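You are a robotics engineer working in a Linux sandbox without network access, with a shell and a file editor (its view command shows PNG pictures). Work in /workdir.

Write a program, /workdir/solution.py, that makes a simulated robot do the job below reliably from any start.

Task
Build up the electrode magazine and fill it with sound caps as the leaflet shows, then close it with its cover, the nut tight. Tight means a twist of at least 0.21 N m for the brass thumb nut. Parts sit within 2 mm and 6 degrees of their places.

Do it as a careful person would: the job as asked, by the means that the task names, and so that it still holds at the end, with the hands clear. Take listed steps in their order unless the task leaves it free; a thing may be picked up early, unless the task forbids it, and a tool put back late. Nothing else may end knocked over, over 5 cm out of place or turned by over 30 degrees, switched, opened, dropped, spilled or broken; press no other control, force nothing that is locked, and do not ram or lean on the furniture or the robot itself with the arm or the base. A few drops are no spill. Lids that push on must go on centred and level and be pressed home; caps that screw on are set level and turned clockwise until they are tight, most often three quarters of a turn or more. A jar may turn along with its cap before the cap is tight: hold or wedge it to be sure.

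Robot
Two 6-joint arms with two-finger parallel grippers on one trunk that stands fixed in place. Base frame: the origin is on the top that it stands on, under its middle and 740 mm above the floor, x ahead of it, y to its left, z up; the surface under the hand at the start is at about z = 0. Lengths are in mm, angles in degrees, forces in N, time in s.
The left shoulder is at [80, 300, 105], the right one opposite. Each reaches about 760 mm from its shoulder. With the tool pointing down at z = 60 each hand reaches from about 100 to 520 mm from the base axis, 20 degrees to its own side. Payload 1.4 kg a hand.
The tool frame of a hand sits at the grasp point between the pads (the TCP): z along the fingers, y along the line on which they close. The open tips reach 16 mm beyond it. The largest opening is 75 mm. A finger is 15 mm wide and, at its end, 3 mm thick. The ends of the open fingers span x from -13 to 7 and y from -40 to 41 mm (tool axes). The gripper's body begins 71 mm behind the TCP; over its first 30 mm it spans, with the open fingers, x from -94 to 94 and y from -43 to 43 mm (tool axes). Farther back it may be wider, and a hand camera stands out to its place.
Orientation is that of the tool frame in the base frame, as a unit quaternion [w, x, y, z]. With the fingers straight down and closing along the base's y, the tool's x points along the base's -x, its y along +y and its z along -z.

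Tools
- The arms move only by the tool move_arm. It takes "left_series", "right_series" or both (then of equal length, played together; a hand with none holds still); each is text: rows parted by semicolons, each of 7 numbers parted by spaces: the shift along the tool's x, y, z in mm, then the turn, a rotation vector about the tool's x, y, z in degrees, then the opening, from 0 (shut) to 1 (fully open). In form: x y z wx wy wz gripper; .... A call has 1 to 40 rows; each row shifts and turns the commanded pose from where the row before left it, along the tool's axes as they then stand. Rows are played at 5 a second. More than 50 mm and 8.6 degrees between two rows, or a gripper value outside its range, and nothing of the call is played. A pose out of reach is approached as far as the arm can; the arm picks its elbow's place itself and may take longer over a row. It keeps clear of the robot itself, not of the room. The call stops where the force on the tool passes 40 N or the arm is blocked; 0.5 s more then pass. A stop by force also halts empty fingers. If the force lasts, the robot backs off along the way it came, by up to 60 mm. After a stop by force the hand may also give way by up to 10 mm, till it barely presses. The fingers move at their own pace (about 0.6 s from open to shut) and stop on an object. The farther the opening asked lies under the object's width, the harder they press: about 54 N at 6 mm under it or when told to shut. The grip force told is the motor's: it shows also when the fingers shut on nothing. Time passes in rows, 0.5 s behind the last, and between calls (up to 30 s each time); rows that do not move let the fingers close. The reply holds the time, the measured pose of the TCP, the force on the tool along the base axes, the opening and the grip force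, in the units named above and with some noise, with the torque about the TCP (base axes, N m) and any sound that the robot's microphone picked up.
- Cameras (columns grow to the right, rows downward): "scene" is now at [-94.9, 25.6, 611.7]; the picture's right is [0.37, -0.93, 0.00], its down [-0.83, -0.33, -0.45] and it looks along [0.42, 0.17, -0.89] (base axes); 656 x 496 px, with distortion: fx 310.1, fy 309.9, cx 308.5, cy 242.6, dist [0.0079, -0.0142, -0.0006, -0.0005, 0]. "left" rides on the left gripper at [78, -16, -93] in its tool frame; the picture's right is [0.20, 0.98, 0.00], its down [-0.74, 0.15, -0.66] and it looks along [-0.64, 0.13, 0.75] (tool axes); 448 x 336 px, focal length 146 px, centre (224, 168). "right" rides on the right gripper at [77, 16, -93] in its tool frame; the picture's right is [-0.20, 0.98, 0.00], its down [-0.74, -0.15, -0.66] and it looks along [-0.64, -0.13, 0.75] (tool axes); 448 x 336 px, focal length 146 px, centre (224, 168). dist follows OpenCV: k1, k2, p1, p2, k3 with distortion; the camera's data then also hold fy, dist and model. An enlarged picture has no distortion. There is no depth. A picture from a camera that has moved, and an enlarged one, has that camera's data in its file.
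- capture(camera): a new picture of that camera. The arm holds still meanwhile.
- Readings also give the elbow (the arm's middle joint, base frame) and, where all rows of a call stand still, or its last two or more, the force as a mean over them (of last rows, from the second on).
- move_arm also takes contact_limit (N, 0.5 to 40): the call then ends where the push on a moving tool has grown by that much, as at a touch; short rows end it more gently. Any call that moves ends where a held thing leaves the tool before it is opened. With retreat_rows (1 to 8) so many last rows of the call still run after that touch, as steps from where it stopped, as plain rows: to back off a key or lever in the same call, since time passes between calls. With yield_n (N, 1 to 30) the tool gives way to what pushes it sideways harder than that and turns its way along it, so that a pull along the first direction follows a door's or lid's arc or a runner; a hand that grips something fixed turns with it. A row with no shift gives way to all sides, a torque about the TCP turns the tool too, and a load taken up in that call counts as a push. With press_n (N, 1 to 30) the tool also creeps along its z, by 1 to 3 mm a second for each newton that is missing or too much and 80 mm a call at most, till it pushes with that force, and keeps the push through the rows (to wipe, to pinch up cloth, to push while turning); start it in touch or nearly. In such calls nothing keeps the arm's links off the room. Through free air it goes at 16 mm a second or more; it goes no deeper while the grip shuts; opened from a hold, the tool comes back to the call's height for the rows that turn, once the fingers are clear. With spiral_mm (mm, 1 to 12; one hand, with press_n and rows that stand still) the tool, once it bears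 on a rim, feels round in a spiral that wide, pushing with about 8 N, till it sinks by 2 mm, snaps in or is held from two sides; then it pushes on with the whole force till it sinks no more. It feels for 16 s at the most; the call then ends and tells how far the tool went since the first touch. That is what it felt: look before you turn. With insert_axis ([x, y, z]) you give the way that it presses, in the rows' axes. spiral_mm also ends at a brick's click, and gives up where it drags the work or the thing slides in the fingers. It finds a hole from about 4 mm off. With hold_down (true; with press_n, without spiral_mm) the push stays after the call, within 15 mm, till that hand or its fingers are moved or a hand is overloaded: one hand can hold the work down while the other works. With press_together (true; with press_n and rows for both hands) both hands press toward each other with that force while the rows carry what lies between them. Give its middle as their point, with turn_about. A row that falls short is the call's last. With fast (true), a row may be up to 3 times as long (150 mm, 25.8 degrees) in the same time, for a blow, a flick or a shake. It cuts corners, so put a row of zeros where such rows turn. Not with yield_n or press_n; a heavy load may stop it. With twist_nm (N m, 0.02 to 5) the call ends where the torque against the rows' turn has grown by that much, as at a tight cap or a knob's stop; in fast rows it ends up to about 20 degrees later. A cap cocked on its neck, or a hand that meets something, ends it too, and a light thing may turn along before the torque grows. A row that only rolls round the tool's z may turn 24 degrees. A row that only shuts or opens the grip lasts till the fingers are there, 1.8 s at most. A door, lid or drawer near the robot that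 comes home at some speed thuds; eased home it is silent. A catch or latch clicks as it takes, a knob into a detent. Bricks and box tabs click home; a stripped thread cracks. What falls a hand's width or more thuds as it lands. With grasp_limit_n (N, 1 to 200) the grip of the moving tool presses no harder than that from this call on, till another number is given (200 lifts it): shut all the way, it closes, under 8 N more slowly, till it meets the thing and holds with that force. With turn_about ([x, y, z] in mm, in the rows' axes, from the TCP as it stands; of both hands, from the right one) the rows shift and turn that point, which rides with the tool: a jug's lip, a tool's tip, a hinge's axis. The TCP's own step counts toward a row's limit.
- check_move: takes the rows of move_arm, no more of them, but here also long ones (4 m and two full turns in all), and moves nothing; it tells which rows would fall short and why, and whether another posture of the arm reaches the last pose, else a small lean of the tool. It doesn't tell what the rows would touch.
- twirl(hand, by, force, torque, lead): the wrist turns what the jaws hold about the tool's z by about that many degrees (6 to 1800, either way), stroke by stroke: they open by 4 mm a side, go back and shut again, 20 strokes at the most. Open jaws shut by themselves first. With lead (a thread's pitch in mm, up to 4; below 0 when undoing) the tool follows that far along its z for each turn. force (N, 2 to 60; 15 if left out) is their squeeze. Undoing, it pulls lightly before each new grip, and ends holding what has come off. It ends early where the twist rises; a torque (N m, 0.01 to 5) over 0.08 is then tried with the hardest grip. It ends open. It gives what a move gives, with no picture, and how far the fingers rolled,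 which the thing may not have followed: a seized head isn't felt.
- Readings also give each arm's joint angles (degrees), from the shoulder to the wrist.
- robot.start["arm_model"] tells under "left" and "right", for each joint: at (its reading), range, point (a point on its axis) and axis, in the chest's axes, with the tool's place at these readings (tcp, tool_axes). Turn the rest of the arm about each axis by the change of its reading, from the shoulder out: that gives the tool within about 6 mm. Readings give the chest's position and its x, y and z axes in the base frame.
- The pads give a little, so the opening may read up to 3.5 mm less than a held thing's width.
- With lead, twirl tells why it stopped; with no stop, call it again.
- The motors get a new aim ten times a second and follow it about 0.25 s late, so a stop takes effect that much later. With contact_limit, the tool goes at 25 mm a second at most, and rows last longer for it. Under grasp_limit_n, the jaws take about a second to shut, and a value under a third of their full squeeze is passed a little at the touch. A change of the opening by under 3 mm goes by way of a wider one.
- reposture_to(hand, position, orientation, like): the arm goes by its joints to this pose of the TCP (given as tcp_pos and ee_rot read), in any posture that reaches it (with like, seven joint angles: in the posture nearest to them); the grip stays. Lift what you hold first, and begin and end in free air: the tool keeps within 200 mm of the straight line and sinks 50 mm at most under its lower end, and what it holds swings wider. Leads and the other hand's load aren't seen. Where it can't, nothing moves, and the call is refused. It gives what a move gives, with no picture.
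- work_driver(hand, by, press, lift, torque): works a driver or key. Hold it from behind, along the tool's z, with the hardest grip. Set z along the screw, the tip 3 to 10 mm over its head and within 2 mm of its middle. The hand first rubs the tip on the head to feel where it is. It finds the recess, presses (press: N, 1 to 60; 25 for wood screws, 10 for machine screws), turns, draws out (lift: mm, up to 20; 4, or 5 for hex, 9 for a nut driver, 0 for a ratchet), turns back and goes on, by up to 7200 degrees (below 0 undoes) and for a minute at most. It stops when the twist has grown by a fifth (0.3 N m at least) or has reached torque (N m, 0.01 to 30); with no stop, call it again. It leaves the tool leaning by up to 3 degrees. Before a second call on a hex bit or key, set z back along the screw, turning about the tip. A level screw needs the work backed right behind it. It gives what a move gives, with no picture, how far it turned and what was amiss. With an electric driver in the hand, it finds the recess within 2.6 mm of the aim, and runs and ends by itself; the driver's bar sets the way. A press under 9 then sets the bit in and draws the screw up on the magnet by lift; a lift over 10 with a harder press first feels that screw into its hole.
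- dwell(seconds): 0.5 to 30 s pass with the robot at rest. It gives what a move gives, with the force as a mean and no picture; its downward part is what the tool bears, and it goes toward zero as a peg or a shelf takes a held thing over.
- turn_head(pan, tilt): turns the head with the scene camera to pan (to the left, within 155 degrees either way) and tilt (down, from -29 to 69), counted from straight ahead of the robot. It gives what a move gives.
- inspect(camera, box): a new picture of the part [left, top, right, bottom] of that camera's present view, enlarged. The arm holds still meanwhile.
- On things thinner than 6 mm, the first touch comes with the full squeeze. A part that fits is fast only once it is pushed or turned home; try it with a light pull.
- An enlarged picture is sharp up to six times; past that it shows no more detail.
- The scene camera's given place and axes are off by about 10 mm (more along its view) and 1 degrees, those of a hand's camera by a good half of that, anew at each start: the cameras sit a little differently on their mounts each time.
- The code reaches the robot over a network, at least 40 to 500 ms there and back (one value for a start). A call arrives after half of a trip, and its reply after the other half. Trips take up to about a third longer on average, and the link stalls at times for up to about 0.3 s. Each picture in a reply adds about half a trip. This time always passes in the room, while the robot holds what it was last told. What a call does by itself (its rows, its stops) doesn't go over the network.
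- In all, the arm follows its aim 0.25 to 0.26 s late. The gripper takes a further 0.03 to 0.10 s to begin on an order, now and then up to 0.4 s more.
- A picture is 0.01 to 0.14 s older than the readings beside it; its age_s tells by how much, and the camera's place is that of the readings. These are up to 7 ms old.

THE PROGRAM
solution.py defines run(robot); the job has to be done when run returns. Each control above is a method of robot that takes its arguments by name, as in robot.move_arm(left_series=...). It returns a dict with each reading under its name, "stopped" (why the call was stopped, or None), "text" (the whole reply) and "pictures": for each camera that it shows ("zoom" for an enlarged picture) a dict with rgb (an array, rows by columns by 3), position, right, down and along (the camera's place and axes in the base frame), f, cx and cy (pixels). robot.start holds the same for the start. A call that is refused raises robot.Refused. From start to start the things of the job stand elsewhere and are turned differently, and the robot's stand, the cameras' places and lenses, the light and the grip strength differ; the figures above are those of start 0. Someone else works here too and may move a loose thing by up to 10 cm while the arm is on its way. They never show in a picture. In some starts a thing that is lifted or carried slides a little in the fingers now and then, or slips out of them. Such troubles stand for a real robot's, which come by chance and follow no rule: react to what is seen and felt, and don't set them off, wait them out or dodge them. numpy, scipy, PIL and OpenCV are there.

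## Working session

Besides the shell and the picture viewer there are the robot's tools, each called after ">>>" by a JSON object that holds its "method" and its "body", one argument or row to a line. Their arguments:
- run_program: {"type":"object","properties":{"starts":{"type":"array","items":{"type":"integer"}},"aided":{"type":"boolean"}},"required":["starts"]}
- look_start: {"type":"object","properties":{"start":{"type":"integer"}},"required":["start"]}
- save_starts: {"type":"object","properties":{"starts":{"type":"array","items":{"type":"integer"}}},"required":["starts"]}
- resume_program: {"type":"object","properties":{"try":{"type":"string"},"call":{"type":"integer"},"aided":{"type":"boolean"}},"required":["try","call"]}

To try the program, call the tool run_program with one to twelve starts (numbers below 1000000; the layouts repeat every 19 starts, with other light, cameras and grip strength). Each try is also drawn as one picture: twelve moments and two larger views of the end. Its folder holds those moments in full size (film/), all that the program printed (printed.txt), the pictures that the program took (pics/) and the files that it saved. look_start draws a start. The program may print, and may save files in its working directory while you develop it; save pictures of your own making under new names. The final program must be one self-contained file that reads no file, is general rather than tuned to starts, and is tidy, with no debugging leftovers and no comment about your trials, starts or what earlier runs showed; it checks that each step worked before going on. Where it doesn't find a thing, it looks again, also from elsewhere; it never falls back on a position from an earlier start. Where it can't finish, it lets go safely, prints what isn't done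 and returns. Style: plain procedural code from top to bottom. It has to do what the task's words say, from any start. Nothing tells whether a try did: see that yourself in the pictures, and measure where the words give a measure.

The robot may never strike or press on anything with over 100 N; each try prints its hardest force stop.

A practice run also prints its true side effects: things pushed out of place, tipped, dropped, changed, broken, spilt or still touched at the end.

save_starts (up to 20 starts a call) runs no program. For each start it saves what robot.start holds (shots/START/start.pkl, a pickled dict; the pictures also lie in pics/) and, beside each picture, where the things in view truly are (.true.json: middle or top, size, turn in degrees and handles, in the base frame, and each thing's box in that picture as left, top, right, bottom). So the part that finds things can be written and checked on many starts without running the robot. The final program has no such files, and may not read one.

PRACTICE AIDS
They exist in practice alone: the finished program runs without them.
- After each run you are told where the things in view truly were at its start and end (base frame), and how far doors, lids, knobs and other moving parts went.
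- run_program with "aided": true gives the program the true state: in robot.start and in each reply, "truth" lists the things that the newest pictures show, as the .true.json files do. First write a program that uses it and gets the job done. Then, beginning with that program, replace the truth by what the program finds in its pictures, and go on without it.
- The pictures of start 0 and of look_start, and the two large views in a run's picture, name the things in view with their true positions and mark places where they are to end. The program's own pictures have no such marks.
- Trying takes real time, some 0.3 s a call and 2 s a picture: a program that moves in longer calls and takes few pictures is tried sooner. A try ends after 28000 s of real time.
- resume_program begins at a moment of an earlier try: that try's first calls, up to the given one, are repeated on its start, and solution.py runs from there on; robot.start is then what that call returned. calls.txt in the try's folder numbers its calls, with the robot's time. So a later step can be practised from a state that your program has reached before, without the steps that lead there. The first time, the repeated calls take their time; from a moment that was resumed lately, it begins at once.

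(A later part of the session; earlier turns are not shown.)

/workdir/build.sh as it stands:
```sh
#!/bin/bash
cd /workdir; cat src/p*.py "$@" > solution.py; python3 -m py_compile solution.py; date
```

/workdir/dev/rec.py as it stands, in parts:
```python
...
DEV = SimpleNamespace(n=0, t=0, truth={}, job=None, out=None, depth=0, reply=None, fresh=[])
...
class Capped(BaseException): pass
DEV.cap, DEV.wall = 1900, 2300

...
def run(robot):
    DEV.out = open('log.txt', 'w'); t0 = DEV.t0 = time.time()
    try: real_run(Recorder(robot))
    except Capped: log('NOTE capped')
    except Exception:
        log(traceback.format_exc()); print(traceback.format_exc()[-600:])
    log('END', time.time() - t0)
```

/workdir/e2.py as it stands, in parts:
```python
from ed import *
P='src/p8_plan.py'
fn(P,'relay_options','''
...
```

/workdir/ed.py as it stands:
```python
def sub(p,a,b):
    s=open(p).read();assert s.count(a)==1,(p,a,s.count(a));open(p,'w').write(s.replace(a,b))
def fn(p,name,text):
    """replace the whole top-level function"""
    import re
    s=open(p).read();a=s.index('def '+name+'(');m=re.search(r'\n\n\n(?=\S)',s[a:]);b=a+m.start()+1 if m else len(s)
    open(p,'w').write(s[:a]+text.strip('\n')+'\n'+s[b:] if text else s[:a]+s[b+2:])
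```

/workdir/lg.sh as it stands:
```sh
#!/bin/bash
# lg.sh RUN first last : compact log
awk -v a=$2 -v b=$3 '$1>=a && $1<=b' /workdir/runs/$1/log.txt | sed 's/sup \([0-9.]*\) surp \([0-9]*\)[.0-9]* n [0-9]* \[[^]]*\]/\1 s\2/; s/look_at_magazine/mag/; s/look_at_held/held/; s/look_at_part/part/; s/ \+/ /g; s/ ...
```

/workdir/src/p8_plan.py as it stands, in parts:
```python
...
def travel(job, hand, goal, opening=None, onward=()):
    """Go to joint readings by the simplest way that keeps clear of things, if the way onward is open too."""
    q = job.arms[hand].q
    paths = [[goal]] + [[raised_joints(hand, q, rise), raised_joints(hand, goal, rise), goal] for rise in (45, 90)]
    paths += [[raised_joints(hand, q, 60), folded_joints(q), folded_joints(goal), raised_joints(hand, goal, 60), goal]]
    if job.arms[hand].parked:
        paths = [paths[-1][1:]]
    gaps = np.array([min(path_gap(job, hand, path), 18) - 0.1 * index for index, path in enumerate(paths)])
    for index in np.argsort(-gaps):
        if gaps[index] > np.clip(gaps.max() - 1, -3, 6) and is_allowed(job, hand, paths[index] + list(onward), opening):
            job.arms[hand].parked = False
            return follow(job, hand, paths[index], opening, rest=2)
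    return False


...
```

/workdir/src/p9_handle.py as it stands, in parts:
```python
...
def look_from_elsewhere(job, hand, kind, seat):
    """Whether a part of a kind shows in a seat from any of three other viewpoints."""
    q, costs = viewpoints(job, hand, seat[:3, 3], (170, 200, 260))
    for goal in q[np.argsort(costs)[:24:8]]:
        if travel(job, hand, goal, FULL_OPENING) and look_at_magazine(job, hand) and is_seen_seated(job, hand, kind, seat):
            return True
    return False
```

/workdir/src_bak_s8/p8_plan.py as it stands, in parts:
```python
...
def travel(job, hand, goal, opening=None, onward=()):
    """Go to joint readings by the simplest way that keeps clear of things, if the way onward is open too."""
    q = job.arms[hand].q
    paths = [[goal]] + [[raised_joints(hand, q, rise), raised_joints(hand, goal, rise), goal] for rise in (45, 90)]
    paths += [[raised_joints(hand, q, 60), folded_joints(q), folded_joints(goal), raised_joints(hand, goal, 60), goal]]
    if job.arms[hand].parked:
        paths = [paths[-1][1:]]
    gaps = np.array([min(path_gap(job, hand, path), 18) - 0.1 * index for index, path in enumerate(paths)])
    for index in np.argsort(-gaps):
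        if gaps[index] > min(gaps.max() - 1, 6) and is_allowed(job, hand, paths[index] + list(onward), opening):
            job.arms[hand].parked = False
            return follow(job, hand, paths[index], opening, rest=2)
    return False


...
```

>>> {"method": "run_program", "body": {
  "starts": [1,3,4,7,8,9,10,12,14,15,16,17],
  "aided": true
}}

```text
start 1: the program ran to its end; ended at 277 s after 234 calls; force stops 0; side effects: none; picture: runs/029_start1/film.png
truly, at the start (base frame, mm): black cap carrier middle [241.0, 49.0, 13.0], turned -177.0 degrees; red end stop middle [394.0, -143.0, 11.0], turned -99.0 degrees; domed copper cap middle [117.0, -147.0, 11.0], turned 77.0 degrees; domed copper cap middle [474.0, -221.0, 11.0], turned -20.0 degrees; pointed silver cap middle [207.0, -603.0, 12.0], turned 123.0 degrees; domed copper cap middle [344.0, -595.0, 11.0], turned -139.0 degrees; pointed silver cap middle [299.0, -588.0, 12.0], turned -36.0 degrees; domed copper cap middle [436.0, -306.0, 11.0], turned -40.0 degrees; domed copper cap middle [425.0, -208.0, 11.0], turned 25.0 degrees; pointed silver cap middle [184.0, -303.0, 8.0], turned -168.0 degrees; domed copper cap middle [413.0, -258.0, 11.0], turned 64.0 degrees; clear magazine cover middle [317.0, 264.0, 8.0], turned 127.0 degrees; brass thumb nut middle [150.0, -258.0, 9.0], turned -6.0 degrees; burnt welding cap middle [299.0, -353.0, 14.0], turned -90.0 degrees; blue cap tray middle [275.0, -425.0, 5.0], turned -90.0 degrees; burnt welding cap middle [251.0, -449.0, 14.0], turned -90.0 degrees
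truly, at the end (base frame, mm): black cap carrier middle [241.0, 49.0, 13.0], turned -177.0 degrees; red end stop middle [394.0, -143.0, 11.0], turned -99.0 degrees; domed copper cap middle [117.0, -147.0, 11.0], turned 77.0 degrees; domed copper cap middle [474.0, -221.0, 11.0], turned -20.0 degrees; pointed silver cap middle [196.0, -455.0, 16.0], turned 17.0 degrees; domed copper cap middle [436.0, -306.0, 11.0], turned -40.0 degrees; domed copper cap middle [425.0, -208.0, 11.0], turned 25.0 degrees; pointed silver cap middle [184.0, -303.0, 8.0], turned -168.0 degrees; domed copper cap middle [413.0, -258.0, 11.0], turned 64.0 degrees; clear magazine cover middle [317.0, 264.0, 8.0], turned 127.0 degrees; brass thumb nut middle [150.0, -258.0, 9.0], turned -6.0 degrees

start 3: the program ran to its end; ended at 201 s after 226 calls; force stops 0; side effects: none; picture: runs/029_start3/film.png
truly, at the start (base frame, mm): black cap carrier middle [228.0, 52.0, 13.0], turned -48.0 degrees; red end stop middle [118.0, -160.0, 11.0], turned 106.0 degrees; domed copper cap middle [64.0, -123.0, 11.0], turned -147.0 degrees; domed copper cap middle [412.0, -266.0, 11.0], turned 1.0 degrees; pointed silver cap middle [305.0, -526.0, 16.0], turned 3.0 degrees; domed copper cap middle [211.0, -400.0, 15.0], turned -163.0 degrees; pointed silver cap middle [191.0, -442.0, 16.0], turned -100.0 degrees; pointed silver cap middle [418.0, -188.0, 12.0], turned -141.0 degrees; domed copper cap middle [426.0, -327.0, 11.0], turned 87.0 degrees; domed copper cap middle [223.0, -586.0, 11.0], turned -2.0 degrees; pointed silver cap middle [463.0, -513.0, 12.0], turned 127.0 degrees; domed copper cap middle [165.0, -303.0, 11.0], turned 0.0 degrees; clear magazine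 cover middle [339.0, 268.0, 8.0], turned 160.0 degrees; brass thumb nut middle [474.0, -241.0, 9.0], turned -148.0 degrees; burnt welding cap middle [255.0, -465.0, 14.0], turned -89.0 degrees; blue cap tray middle [279.0, -441.0, 5.0], turned -89.0 degrees
truly, at the end (base frame, mm): black cap carrier middle [228.0, 52.0, 13.0], turned -48.0 degrees; red end stop middle [118.0, -160.0, 11.0], turned 106.0 degrees; domed copper cap middle [64.0, -123.0, 11.0], turned -147.0 degrees; domed copper cap middle [412.0, -266.0, 11.0], turned 1.0 degrees; pointed silver cap middle [305.0, -526.0, 16.0], turned 3.0 degrees; domed copper cap middle [211.0, -400.0, 15.0], turned -163.0 degrees; pointed silver cap middle [191.0, -442.0, 16.0], turned -100.0 degrees; pointed silver cap middle [418.0, -188.0, 12.0], turned -141.0 degrees; domed copper cap middle [426.0, -327.0, 11.0], turned 87.0 degrees; domed copper cap middle [223.0, -586.0, 11.0], turned -2.0 degrees; pointed silver cap middle [463.0, -513.0, 12.0], turned 127.0 degrees; domed copper cap middle [165.0, -303.0, 11.0], turned 0.0 degrees; clear magazine cover middle [339.0, 268.0, 8.0], turned 160.0 degrees; brass thumb nut middle [474.0, -241.0, 9.0], turned -148.0 degrees

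start 4: the program ran to its end; ended at 150 s after 112 calls; force stops 0; side effects: none; picture: runs/029_start4/film.png
truly, at the start (base frame, mm): black cap carrier middle [154.0, -177.0, 13.0], turned -53.0 degrees; red end stop middle [543.0, -406.0, 15.0], turned 6.0 degrees; domed copper cap middle [768.0, -151.0, 11.0], turned -89.0 degrees; domed copper cap middle [512.0, -109.0, 11.0], turned -30.0 degrees; pointed silver cap middle [652.0, -79.0, 12.0], turned 70.0 degrees; domed copper cap middle [546.0, -301.0, 15.0], turned -41.0 degrees; pointed silver cap middle [680.0, -453.0, 12.0], turned -17.0 degrees; pointed silver cap middle [527.0, -483.0, 12.0], turned 65.0 degrees; domed copper cap middle [235.0, -273.0, 11.0], turned -167.0 degrees; domed copper cap middle [277.0, -210.0, 11.0], turned 57.0 degrees; pointed silver cap middle [280.0, -264.0, 12.0], turned 85.0 degrees; domed copper cap middle [325.0, -322.0, 11.0], turned 98.0 degrees; clear magazine cover middle [271.0, 182.0, 8.0], turned 140.0 degrees; brass thumb nut middle [547.0, -29.0, 9.0], turned 165.0 degrees; vacuum flask middle [375.0, 530.0, 127.0], turned -45.0 degrees; leaflet middle [654.0, 219.0, 133.0], turned -45.0 degrees
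truly, at the end (base frame, mm): black cap carrier middle [154.0, -177.0, 13.0], turned -53.0 degrees; red end stop middle [543.0, -406.0, 15.0], turned 6.0 degrees; domed copper cap middle [768.0, -151.0, 11.0], turned -89.0 degrees; domed copper cap middle [512.0, -109.0, 11.0], turned -30.0 degrees; pointed silver cap middle [652.0, -79.0, 12.0], turned 70.0 degrees; domed copper cap middle [546.0, -301.0, 15.0], turned -41.0 degrees; pointed silver cap middle [680.0, -453.0, 12.0], turned -17.0 degrees; pointed silver cap middle [527.0, -483.0, 12.0], turned 65.0 degrees; domed copper cap middle [235.0, -273.0, 11.0], turned -167.0 degrees; domed copper cap middle [277.0, -210.0, 11.0], turned 57.0 degrees; pointed silver cap middle [280.0, -264.0, 12.0], turned 85.0 degrees; domed copper cap middle [325.0, -322.0, 11.0], turned 98.0 degrees; clear magazine cover middle [271.0, 182.0, 8.0], turned 140.0 degrees; brass thumb nut middle [547.0, -29.0, 9.0], turned 165.0 degrees

start 7: the program ran to its end; ended at 180 s after 217 calls; force stops 0; side effects: none; picture: runs/029_start7/film.png
truly, at the start (base frame, mm): black cap carrier middle [113.0, 148.0, 13.0], turned -132.0 degrees; red end stop middle [555.0, -108.0, 11.0], turned 39.0 degrees; domed copper cap middle [266.0, -342.0, 11.0], turned -19.0 degrees; domed copper cap middle [498.0, -92.0, 11.0], turned 132.0 degrees; pointed silver cap middle [646.0, -167.0, 12.0], turned -129.0 degrees; domed copper cap middle [707.0, -422.0, 11.0], turned -85.0 degrees; pointed silver cap middle [457.0, -266.0, 12.0], turned 30.0 degrees; pointed silver cap middle [287.0, -65.0, 12.0], turned -29.0 degrees; domed copper cap middle [231.0, -148.0, 11.0], turned 153.0 degrees; domed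 copper cap middle [536.0, -382.0, 15.0], turned 49.0 degrees; pointed silver cap middle [623.0, -349.0, 16.0], turned -13.0 degrees; domed copper cap middle [363.0, -300.0, 11.0], turned 100.0 degrees; clear magazine cover middle [360.0, 109.0, 8.0], turned 4.0 degrees; brass thumb nut middle [520.0, -5.0, 9.0], turned -154.0 degrees; burnt welding cap middle [532.0, -250.0, 14.0], turned -45.0 degrees; blue cap tray middle [566.0, -318.0, 5.0], turned -45.0 degrees
truly, at the end (base frame, mm): black cap carrier middle [113.0, 148.0, 13.0], turned -132.0 degrees; red end stop middle [555.0, -108.0, 11.0], turned 39.0 degrees; domed copper cap middle [266.0, -342.0, 11.0], turned -19.0 degrees; domed copper cap middle [498.0, -92.0, 11.0], turned 132.0 degrees; pointed silver cap middle [646.0, -167.0, 12.0], turned -129.0 degrees; pointed silver cap middle [457.0, -266.0, 12.0], turned 30.0 degrees; pointed silver cap middle [287.0, -65.0, 12.0], turned -29.0 degrees; domed copper cap middle [231.0, -148.0, 11.0], turned 153.0 degrees; domed copper cap middle [536.0, -382.0, 15.0], turned 49.0 degrees; pointed silver cap middle [623.0, -349.0, 16.0], turned -13.0 degrees; domed copper cap middle [363.0, -300.0, 11.0], turned 100.0 degrees; clear magazine cover middle [360.0, 109.0, 8.0], turned 4.0 degrees; brass thumb nut middle [520.0, -5.0, 9.0], turned -154.0 degrees; white spatter guard middle [-297.0, 424.0, 8.0], turned -45.0 degrees

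start 8: the program ran to its end; ended at 215 s after 200 calls; force stops 0; side effects: none; picture: runs/029_start8/film.png
truly, at the start (base frame, mm): black cap carrier middle [195.0, 8.0, 13.0], turned 4.0 degrees; red end stop middle [439.0, -196.0, 11.0], turned -4.0 degrees; domed copper cap middle [474.0, -193.0, 11.0], turned 94.0 degrees; pointed silver cap middle [396.0, -452.0, 16.0], turned -118.0 degrees; domed copper cap middle [499.0, -248.0, 11.0], turned 114.0 degrees; pointed silver cap middle [159.0, -558.0, 12.0], turned -112.0 degrees; pointed silver cap middle [314.0, -117.0, 12.0], turned 62.0 degrees; domed copper cap middle [155.0, -453.0, 11.0], turned 80.0 degrees; domed copper cap middle [210.0, -277.0, 11.0], turned -121.0 degrees; pointed silver cap middle [458.0, -362.0, 8.0], turned -54.0 degrees; domed copper cap middle [363.0, -556.0, 15.0], turned -130.0 degrees; clear magazine cover middle [452.0, 173.0, 8.0], turned -18.0 degrees; brass thumb nut middle [507.0, -107.0, 9.0], turned -65.0 degrees; burnt welding cap middle [356.0, -416.0, 14.0], turned -86.0 degrees; blue cap tray middle [337.0, -489.0, 5.0], turned -86.0 degrees; burnt welding cap middle [314.0, -515.0, 14.0], turned -86.0 degrees
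truly, at the end (base frame, mm): black cap carrier middle [195.0, 8.0, 13.0], turned 4.0 degrees; red end stop middle [439.0, -196.0, 11.0], turned -4.0 degrees; domed copper cap middle [137.0, -338.0, 11.0], turned 159.0 degrees; domed copper cap middle [474.0, -193.0, 11.0], turned 94.0 degrees; pointed silver cap middle [396.0, -452.0, 16.0], turned -118.0 degrees; domed copper cap middle [499.0, -248.0, 11.0], turned 114.0 degrees; pointed silver cap middle [159.0, -558.0, 12.0], turned -112.0 degrees; pointed silver cap middle [314.0, -117.0, 12.0], turned 62.0 degrees; domed copper cap middle [155.0, -453.0, 11.0], turned 80.0 degrees; domed copper cap middle [210.0, -277.0, 11.0], turned -121.0 degrees; pointed silver cap middle [458.0, -362.0, 8.0], turned -54.0 degrees; domed copper cap middle [363.0, -556.0, 15.0], turned -130.0 degrees; clear magazine cover middle [452.0, 173.0, 8.0], turned -18.0 degrees; brass thumb nut middle [507.0, -107.0, 9.0], turned -65.0 degrees

start 9: the program ran to its end; ended at 175 s after 212 calls; force stops 0; side effects: none; picture: runs/029_start9/film.png
truly, at the start (base frame, mm): black cap carrier middle [536.0, 278.0, 13.0], turned -123.0 degrees; red end stop middle [136.0, 178.0, 11.0], turned -98.0 degrees; domed copper cap middle [183.0, 195.0, 11.0], turned -169.0 degrees; domed copper cap middle [544.0, 113.0, 11.0], turned -130.0 degrees; pointed silver cap middle [167.0, -98.0, 16.0], turned -172.0 degrees; domed copper cap middle [464.0, -43.0, 11.0], turned -155.0 degrees; pointed silver cap middle [123.0, -141.0, 12.0], turned -96.0 degrees; pointed silver cap middle [99.0, 131.0, 12.0], turned 58.0 degrees; domed copper cap middle [392.0, -63.0, 11.0], turned -90.0 degrees; domed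 copper cap middle [219.0, 237.0, 11.0], turned -39.0 degrees; pointed silver cap middle [339.0, -126.0, 12.0], turned 20.0 degrees; domed copper cap middle [260.0, 91.0, 8.0], turned -32.0 degrees; clear magazine cover middle [754.0, 378.0, 8.0], turned -136.0 degrees; brass thumb nut middle [418.0, 21.0, 9.0], turned 126.0 degrees; hand brush middle [297.0, -524.0, 39.0], turned -57.0 degrees; blue cap tray middle [212.0, -35.0, 5.0], turned -135.0 degrees
truly, at the end (base frame, mm): black cap carrier middle [536.0, 278.0, 13.0], turned -123.0 degrees; red end stop middle [136.0, 178.0, 11.0], turned -98.0 degrees; domed copper cap middle [183.0, 195.0, 11.0], turned -169.0 degrees; domed copper cap middle [544.0, 113.0, 11.0], turned -130.0 degrees; pointed silver cap middle [167.0, -98.0, 16.0], turned -172.0 degrees; domed copper cap middle [464.0, -43.0, 11.0], turned -155.0 degrees; pointed silver cap middle [123.0, -141.0, 12.0], turned -96.0 degrees; pointed silver cap middle [99.0, 131.0, 12.0], turned 58.0 degrees; domed copper cap middle [392.0, -63.0, 11.0], turned -90.0 degrees; domed copper cap middle [219.0, 237.0, 11.0], turned -39.0 degrees; pointed silver cap middle [339.0, -126.0, 12.0], turned 20.0 degrees; domed copper cap middle [260.0, 91.0, 8.0], turned -32.0 degrees; clear magazine cover middle [754.0, 378.0, 8.0], turned -136.0 degrees; brass thumb nut middle [418.0, 21.0, 9.0], turned 126.0 degrees

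start 10: the program ran to its end; ended at 131 s after 127 calls; force stops 0; side effects: none; picture: runs/029_start10/film.png
truly, at the start (base frame, mm): black cap carrier middle [357.0, 370.0, 13.0], turned 37.0 degrees; red end stop middle [378.0, 5.0, 11.0], turned 167.0 degrees; domed copper cap middle [72.0, -151.0, 11.0], turned -85.0 degrees; domed copper cap middle [438.0, 43.0, 11.0], turned 116.0 degrees; pointed silver cap middle [232.0, 259.0, 12.0], turned -140.0 degrees; domed copper cap middle [204.0, -129.0, 15.0], turned 172.0 degrees; pointed silver cap middle [296.0, 277.0, 12.0], turned 94.0 degrees; pointed silver cap middle [332.0, 27.0, 12.0], turned 15.0 degrees; domed copper cap middle [554.0, 99.0, 11.0], turned -92.0 degrees; domed copper cap middle [401.0, -120.0, 11.0], turned -8.0 degrees; pointed silver cap middle [192.0, 42.0, 16.0], turned 130.0 degrees; domed copper cap middle [484.0, 71.0, 11.0], turned -91.0 degrees; clear magazine cover middle [745.0, 452.0, 8.0], turned 20.0 degrees; brass thumb nut middle [495.0, 234.0, 9.0], turned -174.0 degrees; hand brush middle [297.0, -524.0, 39.0], turned -57.0 degrees; burnt welding cap middle [280.0, -2.0, 14.0], turned -135.0 degrees
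truly, at the end (base frame, mm): black cap carrier middle [357.0, 370.0, 13.0], turned 37.0 degrees; red end stop middle [378.0, 5.0, 11.0], turned 167.0 degrees; domed copper cap middle [72.0, -151.0, 11.0], turned -85.0 degrees; domed copper cap middle [438.0, 43.0, 11.0], turned 116.0 degrees; pointed silver cap middle [232.0, 259.0, 12.0], turned -140.0 degrees; domed copper cap middle [204.0, -129.0, 15.0], turned 172.0 degrees; pointed silver cap middle [296.0, 277.0, 12.0], turned 94.0 degrees; pointed silver cap middle [332.0, 27.0, 12.0], turned 15.0 degrees; domed copper cap middle [554.0, 99.0, 11.0], turned -92.0 degrees; domed copper cap middle [401.0, -120.0, 11.0], turned -8.0 degrees; pointed silver cap middle [192.0, 42.0, 16.0], turned 130.0 degrees; domed copper cap middle [484.0, 71.0, 11.0], turned -91.0 degrees; clear magazine cover middle [745.0, 452.0, 8.0], turned 20.0 degrees; brass thumb nut middle [495.0, 234.0, 9.0], turned -174.0 degrees

start 12: the program ran to its end; ended at 164 s after 209 calls; force stops 0; side effects: none; picture: runs/029_start12/film.png
truly, at the start (base frame, mm): black cap carrier middle [604.0, 200.0, 13.0], turned -20.0 degrees; red end stop middle [497.0, 72.0, 11.0], turned 117.0 degrees; domed copper cap middle [467.0, 69.0, 8.0], turned -138.0 degrees; domed copper cap middle [311.0, -212.0, 11.0], turned -32.0 degrees; pointed silver cap middle [-19.0, -78.0, 12.0], turned -76.0 degrees; domed copper cap middle [178.0, 250.0, 11.0], turned -142.0 degrees; pointed silver cap middle [252.0, -53.0, 16.0], turned -66.0 degrees; pointed silver cap middle [511.0, -25.0, 12.0], turned -3.0 degrees; domed copper cap middle [235.0, 215.0, 11.0], turned 124.0 degrees; domed copper cap middle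 [182.0, 156.0, 11.0], turned -133.0 degrees; pointed silver cap middle [407.0, -73.0, 12.0], turned -97.0 degrees; domed copper cap middle [238.0, -164.0, 15.0], turned 146.0 degrees; clear magazine cover middle [711.0, 391.0, 8.0], turned 129.0 degrees; brass thumb nut middle [264.0, 255.0, 9.0], turned 9.0 degrees; hand brush middle [297.0, -524.0, 39.0], turned -57.0 degrees; burnt welding cap middle [302.0, -2.0, 14.0], turned -135.0 degrees
truly, at the end (base frame, mm): black cap carrier middle [604.0, 200.0, 13.0], turned -20.0 degrees; red end stop middle [497.0, 72.0, 11.0], turned 117.0 degrees; domed copper cap middle [467.0, 69.0, 8.0], turned -138.0 degrees; domed copper cap middle [311.0, -212.0, 11.0], turned -32.0 degrees; pointed silver cap middle [-19.0, -78.0, 12.0], turned -76.0 degrees; domed copper cap middle [178.0, 250.0, 11.0], turned -142.0 degrees; pointed silver cap middle [252.0, -53.0, 16.0], turned -66.0 degrees; pointed silver cap middle [511.0, -25.0, 12.0], turned -3.0 degrees; domed copper cap middle [235.0, 215.0, 11.0], turned 124.0 degrees; domed copper cap middle [182.0, 156.0, 11.0], turned -133.0 degrees; pointed silver cap middle [407.0, -73.0, 12.0], turned -97.0 degrees; domed copper cap middle [238.0, -164.0, 15.0], turned 146.0 degrees; clear magazine cover middle [711.0, 391.0, 8.0], turned 129.0 degrees; brass thumb nut middle [264.0, 255.0, 9.0], turned 9.0 degrees

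start 14: the program ran to its end; ended at 101 s after 120 calls; force stops 0; side effects: none; picture: runs/029_start14/film.png
truly, at the start (base frame, mm): black cap carrier middle [377.0, 326.0, 13.0], turned 53.0 degrees; red end stop middle [315.0, -133.0, 11.0], turned -12.0 degrees; domed copper cap middle [172.0, -169.0, 15.0], turned -143.0 degrees; domed copper cap middle [309.0, -207.0, 11.0], turned 154.0 degrees; pointed silver cap middle [142.0, 104.0, 12.0], turned 170.0 degrees; domed copper cap middle [285.0, -258.0, 11.0], turned 4.0 degrees; pointed silver cap middle [461.0, 178.0, 12.0], turned 75.0 degrees; pointed silver cap middle [239.0, 27.0, 12.0], turned -139.0 degrees; domed copper cap middle [267.0, -195.0, 11.0], turned 153.0 degrees; domed copper cap middle [12.0, -146.0, 11.0], turned -142.0 degrees; pointed silver cap middle [502.0, 94.0, 12.0], turned 32.0 degrees; domed copper cap middle [153.0, -13.0, 15.0], turned -58.0 degrees; clear magazine cover middle [672.0, 332.0, 8.0], turned -2.0 degrees; brass thumb nut middle [365.0, -45.0, 9.0], turned 11.0 degrees; blue cap tray middle [177.0, -71.0, 5.0], turned -135.0 degrees; burnt welding cap middle [245.0, -37.0, 14.0], turned -135.0 degrees
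truly, at the end (base frame, mm): black cap carrier middle [377.0, 326.0, 13.0], turned 53.0 degrees; red end stop middle [315.0, -133.0, 11.0], turned -12.0 degrees; domed copper cap middle [172.0, -169.0, 15.0], turned -143.0 degrees; domed copper cap middle [309.0, -207.0, 11.0], turned 154.0 degrees; pointed silver cap middle [142.0, 104.0, 12.0], turned 170.0 degrees; domed copper cap middle [285.0, -258.0, 11.0], turned 4.0 degrees; pointed silver cap middle [461.0, 178.0, 12.0], turned 75.0 degrees; pointed silver cap middle [239.0, 27.0, 12.0], turned -139.0 degrees; domed copper cap middle [267.0, -195.0, 11.0], turned 153.0 degrees; domed copper cap middle [12.0, -146.0, 11.0], turned -142.0 degrees; pointed silver cap middle [502.0, 94.0, 12.0], turned 32.0 degrees; domed copper cap middle [153.0, -13.0, 15.0], turned -58.0 degrees; clear magazine cover middle [672.0, 332.0, 8.0], turned -2.0 degrees; brass thumb nut middle [365.0, -45.0, 9.0], turned 11.0 degrees

start 15: the program ran to its end; ended at 215 s after 199 calls; force stops 0; side effects: none; picture: runs/029_start15/film.png
truly, at the start (base frame, mm): black cap carrier middle [380.0, 367.0, 13.0], turned 94.0 degrees; red end stop middle [147.0, -144.0, 15.0], turned 107.0 degrees; domed copper cap middle [218.0, -115.0, 15.0], turned 94.0 degrees; domed copper cap middle [209.0, 178.0, 11.0], turned -141.0 degrees; pointed silver cap middle [262.0, 254.0, 12.0], turned 141.0 degrees; domed copper cap middle [368.0, -53.0, 11.0], turned 130.0 degrees; pointed silver cap middle [336.0, -98.0, 8.0], turned -143.0 degrees; pointed silver cap middle [293.0, -153.0, 12.0], turned 138.0 degrees; domed copper cap middle [433.0, -92.0, 11.0], turned -112.0 degrees; domed copper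 cap middle [414.0, -6.0, 11.0], turned 163.0 degrees; pointed silver cap middle [243.0, -218.0, 12.0], turned -15.0 degrees; domed copper cap middle [292.0, -17.0, 11.0], turned -18.0 degrees; clear magazine cover middle [717.0, 379.0, 8.0], turned -162.0 degrees; brass thumb nut middle [471.0, 229.0, 9.0], turned -101.0 degrees; burnt welding cap middle [245.0, -37.0, 14.0], turned -135.0 degrees; hand brush middle [262.0, -559.0, 39.0], turned -57.0 degrees
truly, at the end (base frame, mm): black cap carrier middle [380.0, 367.0, 13.0], turned 94.0 degrees; red end stop middle [147.0, -144.0, 15.0], turned 107.0 degrees; domed copper cap middle [218.0, -115.0, 15.0], turned 94.0 degrees; domed copper cap middle [209.0, 178.0, 11.0], turned -141.0 degrees; pointed silver cap middle [262.0, 254.0, 12.0], turned 141.0 degrees; domed copper cap middle [368.0, -53.0, 11.0], turned 130.0 degrees; pointed silver cap middle [336.0, -98.0, 8.0], turned -143.0 degrees; pointed silver cap middle [293.0, -153.0, 12.0], turned 138.0 degrees; domed copper cap middle [433.0, -92.0, 11.0], turned -112.0 degrees; domed copper cap middle [414.0, -6.0, 11.0], turned 163.0 degrees; pointed silver cap middle [243.0, -218.0, 12.0], turned -15.0 degrees; domed copper cap middle [292.0, -17.0, 11.0], turned -18.0 degrees; clear magazine cover middle [717.0, 379.0, 8.0], turned -162.0 degrees; brass thumb nut middle [471.0, 229.0, 9.0], turned -101.0 degrees

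start 16: the program ran to its end; ended at 145 s after 180 calls; force stops 0; side effects: none; picture: runs/029_start16/film.png
truly, at the start (base frame, mm): black cap carrier middle [146.0, -147.0, 13.0], turned 136.0 degrees; red end stop middle [413.0, -369.0, 11.0], turned -169.0 degrees; domed copper cap middle [567.0, -82.0, 11.0], turned 53.0 degrees; pointed silver cap middle [295.0, -347.0, 12.0], turned -67.0 degrees; domed copper cap middle [486.0, -351.0, 15.0], turned -21.0 degrees; pointed silver cap middle [419.0, -281.0, 12.0], turned 32.0 degrees; pointed silver cap middle [719.0, -181.0, 12.0], turned 1.0 degrees; domed copper cap middle [547.0, -44.0, 11.0], turned -87.0 degrees; domed copper cap middle [478.0, -514.0, 11.0], turned -19.0 degrees; pointed silver cap middle [673.0, -207.0, 12.0], turned -28.0 degrees; domed copper cap middle [525.0, -96.0, 11.0], turned -150.0 degrees; clear magazine cover middle [238.0, 126.0, 8.0], turned -23.0 degrees; brass thumb nut middle [407.0, 7.0, 9.0], turned 56.0 degrees; burnt welding cap middle [532.0, -250.0, 14.0], turned -45.0 degrees; blue cap tray middle [566.0, -318.0, 5.0], turned -45.0 degrees; burnt welding cap middle [566.0, -352.0, 14.0], turned -45.0 degrees
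truly, at the end (base frame, mm): black cap carrier middle [146.0, -147.0, 13.0], turned 136.0 degrees; red end stop middle [413.0, -369.0, 11.0], turned -169.0 degrees; domed copper cap middle [699.0, -452.0, 11.0], turned 10.0 degrees; domed copper cap middle [567.0, -82.0, 11.0], turned 53.0 degrees; pointed silver cap middle [295.0, -347.0, 12.0], turned -67.0 degrees; domed copper cap middle [486.0, -351.0, 15.0], turned -21.0 degrees; pointed silver cap middle [419.0, -281.0, 12.0], turned 32.0 degrees; pointed silver cap middle [719.0, -181.0, 12.0], turned 1.0 degrees; domed copper cap middle [547.0, -44.0, 11.0], turned -87.0 degrees; domed copper cap middle [478.0, -514.0, 11.0], turned -19.0 degrees; pointed silver cap middle [673.0, -207.0, 12.0], turned -28.0 degrees; domed copper cap middle [525.0, -96.0, 11.0], turned -150.0 degrees; clear magazine cover middle [238.0, 126.0, 8.0], turned -23.0 degrees; brass thumb nut middle [407.0, 7.0, 9.0], turned 56.0 degrees

start 17: the program ran to its end; ended at 91 s after 119 calls; force stops 0; side effects: none; picture: runs/029_start17/film.png
truly, at the start (base frame, mm): black cap carrier middle [520.0, 212.0, 13.0], turned -40.0 degrees; red end stop middle [304.0, -187.0, 11.0], turned -74.0 degrees; domed copper cap middle [131.0, 229.0, 11.0], turned 24.0 degrees; domed copper cap middle [199.0, 156.0, 11.0], turned -130.0 degrees; pointed silver cap middle [214.0, -67.0, 16.0], turned 27.0 degrees; domed copper cap middle [410.0, -36.0, 11.0], turned -157.0 degrees; pointed silver cap middle [178.0, 120.0, 12.0], turned -164.0 degrees; pointed silver cap middle [224.0, -129.0, 16.0], turned 136.0 degrees; domed copper cap middle [311.0, -26.0, 8.0], turned 145.0 degrees; domed copper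 cap middle [382.0, -81.0, 11.0], turned 177.0 degrees; pointed silver cap middle [247.0, -235.0, 12.0], turned 62.0 degrees; domed copper cap middle [136.0, -25.0, 15.0], turned 176.0 degrees; clear magazine cover middle [688.0, 326.0, 8.0], turned 75.0 degrees; brass thumb nut middle [452.0, 9.0, 9.0], turned -35.0 degrees; blue cap tray middle [177.0, -71.0, 5.0], turned -135.0 degrees; burnt welding cap middle [245.0, -37.0, 14.0], turned -135.0 degrees
truly, at the end (base frame, mm): black cap carrier middle [520.0, 212.0, 13.0], turned -40.0 degrees; red end stop middle [304.0, -187.0, 11.0], turned -74.0 degrees; domed copper cap middle [131.0, 229.0, 11.0], turned 24.0 degrees; domed copper cap middle [199.0, 156.0, 11.0], turned -130.0 degrees; pointed silver cap middle [214.0, -67.0, 16.0], turned 27.0 degrees; domed copper cap middle [410.0, -36.0, 11.0], turned -157.0 degrees; pointed silver cap middle [178.0, 120.0, 12.0], turned -164.0 degrees; pointed silver cap middle [224.0, -129.0, 16.0], turned 136.0 degrees; domed copper cap middle [311.0, -26.0, 8.0], turned 145.0 degrees; domed copper cap middle [382.0, -81.0, 11.0], turned 177.0 degrees; pointed silver cap middle [247.0, -235.0, 12.0], turned 62.0 degrees; domed copper cap middle [136.0, -25.0, 15.0], turned 176.0 degrees; clear magazine cover middle [688.0, 326.0, 8.0], turned 75.0 degrees; brass thumb nut middle [452.0, 9.0, 9.0], turned -35.0 degrees
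```

```bash
cd /workdir; python3 ev.py 029; ./lg.sh 029_start17 50 130 220
```

```text
1 : SURVEY@4 NOCAL@60 SURVEY@60 NOCAL@119 SURVEY@119 NOCAL@175 SURVEY@175 NOCAL@234 skip_carrier@234 capped@234 END n=234 t=274.7 wall=486.47
3 : SURVEY@4 NOCAL@57 SURVEY@57 NOCAL@114 SURVEY@114 NOCAL@170 SURVEY@170 NOCAL@226 skip_carrier@226 capped@226 END n=226 t=200.5 wall=479.58
4 : SURVEY@4 NOCAL@31 SURVEY@31 NOCAL@58 SURVEY@58 NOCAL@85 SURVEY@85 NOCAL@112 skip_carrier@112 capped@112 END n=112 t=148.6 wall=283.30
7 : SURVEY@4 NOCAL@64 SURVEY@64 NOCAL@100 SURVEY@100 NOCAL@155 SURVEY@155 NOCAL@217 skip_carrier@217 capped@217 END n=217 t=179.1 wall=434.84
8 : SURVEY@4 NOCAL@61 SURVEY@61 NOCAL@116 SURVEY@116 NOCAL@171 SURVEY@171 NOCAL@200 skip_carrier@200 capped@200 END n=200 t=212.8 wall=440.79
9 : SURVEY@4 NOCAL@62 SURVEY@62 NOCAL@94 SURVEY@94 NOCAL@153 SURVEY@153 NOCAL@212 skip_carrier@212 capped@212 END n=212 t=174.4 wall=405.33
10 : SURVEY@4 NOCAL@34 SURVEY@34 NOCAL@66 SURVEY@66 NOCAL@95 SURVEY@95 NOCAL@127 skip_carrier@127 capped@127 END n=127 t=130.9 wall=299.36
12 : SURVEY@4 NOCAL@62 SURVEY@62 NOCAL@121 SURVEY@121 NOCAL@179 SURVEY@179 NOCAL@209 skip_carrier@209 capped@209 END n=209 t=161.8 wall=422.13
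14 : SURVEY@4 NOCAL@35 SURVEY@35 NOCAL@63 SURVEY@63 NOCAL@91 SURVEY@91 NOCAL@120 skip_carrier@120 capped@120 END n=120 t=100.2 wall=272.61
15 : SURVEY@4 NOCAL@52 SURVEY@52 NOCAL@102 SURVEY@102 NOCAL@149 SURVEY@149 NOCAL@199 skip_carrier@199 capped@199 END n=199 t=213.4 wall=461.73
16 : SURVEY@4 NOCAL@36 SURVEY@36 NOCAL@94 SURVEY@94 NOCAL@149 SURVEY@149 NOCAL@180 skip_carrier@180 capped@180 END n=180 t=144.7 wall=386.70
17 : SURVEY@4 NOCAL@33 SURVEY@33 NOCAL@62 SURVEY@62 NOCAL@91 SURVEY@91 NOCAL@119 skip_carrier@119 capped@119 END n=119 t=89.9 wall=266.95
 62 51.2 survey -> True housing [335.5 102.3 0. ] carrier [519 213 13] 1.00; cover [688 326 8] 1.00; copper [198 156 11] 0.82; copper [382 -82 11] 0.81; copper [130 229 11] 0.81; copper [410 -36 11] 0.81; copper [135 -26
 62 51.2 plan_grasp -> carrier [519.1 212.8 12.5] lean 0.00 left tilt 16.00 q [-11.4 42.7 66.8 60.2 -12.3 -49.5]
 62 51.2 calibrate left
 62 51.2 travel -> False
 62 51.2 travel -> False
 62 51.2 travel -> False
 62 51.2 travel -> False
 62 51.2 travel -> False
 62 51.2 travel -> False
 62 51.2 travel -> False
 62 51.2 travel -> False
 62 51.2 travel -> False
 62 51.2 travel -> False
 62 51.2 travel -> False
 62 51.2 travel -> False
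 62 51.2 calibrate -> False zero [0. 0. 0. 0. 0. 0.] base [0. 0. 0. 0. 0. 0.] mount [0. 0. 0. 0. 0. 0.]
 62 51.2 survey
 91 70.7 survey -> True housing [335.5 102.3 0. ] carrier [519 213 13] 1.00; cover [688 327 8] 1.00; copper [410 -36 11] 0.83; copper [135 -26 15] 0.82; copper [382 -82 11] 0.82; copper [130 229 11] 0.81; copper [198 156
 91 70.7 plan_grasp -> carrier [519. 212.8 12.5] lean 0.00 left tilt 16.00 q [-11.4 42.6 66.9 60.2 -12.3 -49.5]
 91 70.7 calibrate left
 91 70.7 travel -> False
 91 70.7 travel -> False
 91 70.7 travel -> False
 91 70.7 travel -> False
 91 70.7 travel -> False
 91 70.7 travel -> False
 91 70.7 travel -> False
 91 70.7 travel -> False
 91 70.7 travel -> False
 91 70.7 travel -> False
 91 70.7 travel -> False
 91 70.7 travel -> False
 91 70.7 calibrate -> False zero [0. 0. 0. 0. 0. 0.] base [0. 0. 0. 0. 0. 0.] mount [0. 0. 0. 0. 0. 0.]
 91 70.7 survey
 119 89.9 survey -> True housing [335.5 102.3 0. ] carrier [519 213 13] 1.00; cover [688 327 8] 1.00; copper [410 -36 11] 0.82; copper [135 -26 15] 0.81; copper [382 -82 11] 0.81; copper [130 229 11] 0.81; copper [198 15
 119 89.9 plan_grasp -> carrier [518.6 212.6 12.5] lean 0.00 left tilt 16.00 q [-11.4 42.5 67. 60.1 -12.3 -49.5]
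 119 89.9 calibrate left
 119 89.9 travel -> False
 119 89.9 travel -> False
 119 89.9 travel -> False
 119 89.9 travel -> False
 119 89.9 travel -> False
 119 89.9 travel -> False
 119 89.9 travel -> False
 119 89.9 travel -> False
 119 89.9 travel -> False
 119 89.9 travel -> False
 119 89.9 travel -> False
 119 89.9 travel -> False
 119 89.9 calibrate -> False zero [0. 0. 0. 0. 0. 0.] base [0. 0. 0. 0. 0. 0.] mount [0. 0. 0. 0. 0. 0.]
 119 89.9 NOTE skip carrier
 119 89.9 NOTE capped
 119 89.9 END 266.95
```

```bash
cd /workdir; python3 - <<'EOF'
from ed import *
sub('src/p8_plan.py',"np.clip(gaps.max() - 1, -3, 6)","min(gaps.max() - 1, 6)")
EOF
cat > dev/smoke.py <<'EOF'

DEV.cap, DEV.wall = 330, 600
_w2 = wanted
def wanted(job, kind): return 0 if kind in ('copper', 'silver') else _w2(job, kind)
EOF
./build.sh dev/rec.py dev/smoke.py; grep "survey ->" runs/029_start12/log.txt | head -1; grep "survey ->" runs/029_start14/log.txt | head -1
```

```text
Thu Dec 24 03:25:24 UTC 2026
  62   57.2 survey -> True housing [369.1 145.8  -0. ] carrier [601 212  13]  1.00; cover [705 405   8]  1.00; copper [231 222  11]  0.83; copper [174 256  11]  0.82; copper [179 161  11]  0.81; copper [ 314 -206   11]  0.81; copper [ 240 -159   15]  0.72; nut [260 262   9]  0.66; red [497  82  11]  0.65; burnt [302   4  15]  0.60; burnt [201 -31  15]  0.59; copper [463  80   9] L 0.58; silver [251 -47  15]  0.58; silver [-19 -76  11]  0.57; silver [512 -16  11]  0.53; silver [407 -65  11]  0.48; silver [ 754 -297    9] L 0.42; silver [ 489 -147    8] L 0.40; silver [ 758 -264    9] L 0.40
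  35   36.9 survey -> True housing [336.6  96.8  -0. ] carrier [379 320  13]  1.00; cover [675 324   8]  1.00; copper [153 -17  15]  0.83; copper [ 169 -174   15]  0.82; copper [   9 -149   11]  0.80; copper [ 306 -213   11]  0.80; copper [ 264 -200   11]  0.80; copper [ 282 -264   11]  0.79; nut [364 -51   9]  0.77; red [ 314 -139   11]  0.68; silver [142 100  11]  0.67; burnt [141 -75  15]  0.64; silver [239  22  11]  0.62; silver [462 171  11]  0.60; silver [502  87  11]  0.60; burnt [245 -41  15]  0.56
```

>>> {"method": "run_program", "body": {
  "starts": [10,5],
  "aided": true
}}

```text
start 10: the program ran to its end; ended at 447 s after 301 calls; force stops 0; side effects: cm nut is still touched; picture: runs/030_start10/film.png
truly, at the start (base frame, mm): black cap carrier middle [357.0, 370.0, 13.0], turned 37.0 degrees; red end stop middle [378.0, 5.0, 11.0], turned 167.0 degrees; domed copper cap middle [72.0, -151.0, 11.0], turned -85.0 degrees; domed copper cap middle [438.0, 43.0, 11.0], turned 116.0 degrees; pointed silver cap middle [232.0, 259.0, 12.0], turned -140.0 degrees; domed copper cap middle [204.0, -129.0, 15.0], turned 172.0 degrees; pointed silver cap middle [296.0, 277.0, 12.0], turned 94.0 degrees; pointed silver cap middle [332.0, 27.0, 12.0], turned 15.0 degrees; domed copper cap middle [554.0, 99.0, 11.0], turned -92.0 degrees; domed copper cap middle [401.0, -120.0, 11.0], turned -8.0 degrees; pointed silver cap middle [192.0, 42.0, 16.0], turned 130.0 degrees; domed copper cap middle [484.0, 71.0, 11.0], turned -91.0 degrees; clear magazine cover middle [745.0, 452.0, 8.0], turned 20.0 degrees; brass thumb nut middle [495.0, 234.0, 9.0], turned -174.0 degrees; hand brush middle [297.0, -524.0, 39.0], turned -57.0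 degrees; burnt welding cap middle [280.0, -2.0, 14.0], turned -135.0 degrees
truly, at the end (base frame, mm): black cap carrier middle [371.0, 138.0, 37.0], turned -135.0 degrees; red end stop middle [329.0, 179.0, 35.0], turned -152.0 degrees; domed copper cap middle [72.0, -151.0, 11.0], turned -85.0 degrees; domed copper cap middle [438.0, 43.0, 11.0], turned 116.0 degrees; pointed silver cap middle [232.0, 259.0, 12.0], turned -140.0 degrees; domed copper cap middle [204.0, -129.0, 15.0], turned 172.0 degrees; pointed silver cap middle [296.0, 277.0, 12.0], turned 94.0 degrees; pointed silver cap middle [332.0, 27.0, 12.0], turned 15.0 degrees; domed copper cap middle [554.0, 99.0, 11.0], turned -92.0 degrees; domed copper cap middle [401.0, -120.0, 11.0], turned -8.0 degrees; pointed silver cap middle [192.0, 42.0, 16.0], turned 130.0 degrees; domed copper cap middle [484.0, 71.0, 11.0], turned -91.0 degrees; clear magazine cover middle [371.0, 138.0, 57.0], turned -86.0 degrees; brass thumb nut middle [371.0, 138.0, 79.0], turned -88.0 degrees; burnt welding cap middle [280.0, -2.0, 14.0], turned -135.0 degrees; blue cap tray middle [212.0, -35.0, 5.0], turned -135.0 degrees

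start 5: the program ran to its end; ended at 480 s after 301 calls; force stops 0; side effects: none; picture: runs/030_start5/film.png
truly, at the start (base frame, mm): black cap carrier middle [168.0, -23.0, 13.0], turned -68.0 degrees; red end stop middle [488.0, -274.0, 11.0], turned 164.0 degrees; domed copper cap middle [183.0, -209.0, 11.0], turned 11.0 degrees; pointed silver cap middle [248.0, -398.0, 16.0], turned 45.0 degrees; domed copper cap middle [326.0, -550.0, 15.0], turned -127.0 degrees; pointed silver cap middle [445.0, -434.0, 12.0], turned -175.0 degrees; pointed silver cap middle [184.0, -658.0, 12.0], turned -83.0 degrees; domed copper cap middle [483.0, -376.0, 11.0], turned 154.0 degrees; domed copper cap middle [256.0, -470.0, 15.0], turned -128.0 degrees; pointed silver cap middle [429.0, -319.0, 12.0], turned 89.0 degrees; domed copper cap middle [504.0, -133.0, 11.0], turned 85.0 degrees; clear magazine cover middle [292.0, 218.0, 8.0], turned 11.0 degrees; brass thumb nut middle [471.0, 9.0, 9.0], turned 52.0 degrees; burnt welding cap middle [284.0, -507.0, 14.0], turned -82.0 degrees; blue cap tray middle [305.0, -479.0, 5.0], turned -82.0 degrees; burnt welding cap middle [319.0, -405.0, 14.0], turned -82.0 degrees
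truly, at the end (base frame, mm): black cap carrier middle [314.0, -240.0, 37.0], turned -89.0 degrees; red end stop middle [256.0, -241.0, 35.0], turned 126.0 degrees; domed copper cap middle [117.0, -353.0, 11.0], turned 0.0 degrees; domed copper cap middle [183.0, -209.0, 11.0], turned 11.0 degrees; pointed silver cap middle [248.0, -398.0, 16.0], turned 45.0 degrees; pointed silver cap middle [445.0, -434.0, 12.0], turned -175.0 degrees; domed copper cap middle [483.0, -376.0, 11.0], turned 154.0 degrees; domed copper cap middle [256.0, -470.0, 15.0], turned -128.0 degrees; domed copper cap middle [504.0, -133.0, 11.0], turned 85.0 degrees; clear magazine cover middle [315.0, -240.0, 57.0], turned -41.0 degrees; brass thumb nut middle [315.0, -240.0, 79.0], turned -94.0 degrees; burnt welding cap middle [319.0, -405.0, 14.0], turned -82.0 degrees; blue cap tray middle [305.0, -479.0, 5.0], turned -82.0 degrees; leaflet middle [657.0, -200.0, 133.0], turned -95.0 degrees
```

```bash
cd /workdir; python3 ev.py 030; grep -n "plan_hook" runs/030_start10/log.txt | head -3; ./lg.sh 030_start10 150 185 150 | head -50; grep -c . runs/030_start10/log.txt; grep "turn_hand" runs/030_start5/log.txt | awk '{printf "%s ",$6}' | cut -c1-400
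```

```text
5 : SURVEY@4 CAR red cov moved-nut@168x2 r thread1 capped@301 END n=301 t=479.4 wall=602.66
10 : SURVEY@4 CAR lost-red@91 SURVEY@92 red NOPLAN-cov hookTrue@162 r cov thread1 capped@301 END n=301 t=446.8 wall=601.13
90: 145  195.4 plan_hook -> left tilt 58.00 q [ 14.4  70.8  34.2  19.8   1.9 -22.2]
 150 204.1 move_tool -> True [30 16] miss [0.5 0.7 1.4]
 151 204.1 part -> 0.44 s1 cover [748.2 452.7 8. ] lean 0.00 true [745, 452, 8] tilt 0
 152 206.1 move_tool -> True [6] miss [ 1.2 -1.3 6.8]
 153 206.1 part -> 0.45 s1 cover [748.8 453.9 8.1] lean 0.00 true [745, 452, 8] tilt 0
 155 209.4 aim -> 2.75
 158 214.1 lower -> 0.61
 159 214.1 part -> 0.41 s0 cover [748.3 453.9 8.1] lean 0.00 true [745, 452, 8] tilt 0
 159 214.1 approach -> there
 159 214.1 draw_nearer left
 162 221.6 part -> 0.51 s3 cover [698.9 455.5 8. ] lean 0.00 true [697, 453, 8] tilt 0
 162 221.6 draw_nearer -> True
 162 221.6 plan_grasp -> cover [698.9 455.5 8. ] lean 0.00 left tilt 46.00 q [13.3 67. 34.6 34.9 -0. 2.8]
 162 221.6 approach left
 166 225.7 part -> 0.55 s0 cover [698.6 454.1 8. ] lean 0.10 true [697, 453, 8] tilt 0
 167 228.6 move_tool -> True [30 16] miss [ 5. 2.3 11.3]
 168 228.6 part -> 0.48 s1 cover [699.2 454.4 8. ] lean 0.00 true [697, 453, 8] tilt 0
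 169 230.8 move_tool -> True [6] miss [-2.1 -0.7 -4.3]
 170 230.8 part -> 0.39 s0 cover [699.6 454.6 8.1] lean 0.00 true [697, 453, 8] tilt 0
 172 234.3 aim -> 3.44
 173 235.7 lower -> 0.63
 174 235.7 part -> 0.41 s2 cover [699.2 454.6 8. ] lean 0.00 true [697, 453, 8] tilt 0
 174 235.7 approach -> there
 174 235.7 grip left
 176 239.7 move_tool -> True [12 45] miss [-0.4 -0.6 -8.6]
 177 239.7 held -> 0.39 s0 rel [ -10.4 -457.1 36.6] lean 3.55 open 32.00 true [701, 453, 42] tilt 3
 177 239.7 grip -> True
 177 239.7 seat_part left
 177 239.7 set_down left
 180 243.4 held -> 0.45 s0 rel [ 194.6 -208.5 43.6] lean 0.34 open 32.00 true [381, 421, 51] tilt 1
 181 245.9 move_tool -> True [20 8 2] miss [-0.4 -0.3 0.1]
 184 250.0 lower -> 2.43
 184 250.0 let_go left
249
0.10 0.19 0.13 0.10 0.12 0.13 0.15 0.13 0.06 0.13 0.14 -0.01 -0.00 -0.09 0.10 0.10 0.11 0.11 0.10 0.12 0.12 0.12 0.10 0.06 0.10 -0.10 0.10 0.11 0.11 0.11 0.15 0.10 0.10 0.08 0.14 0.14 0.13 -0.07 
```

```bash
cd /workdir; sed -i 's/DEV.cap, DEV.wall = 1900, 2300/DEV.cap, DEV.wall = 1700, 2700/' dev/rec.py; ./build.sh dev/rec.py
```

```text
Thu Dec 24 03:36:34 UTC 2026
```

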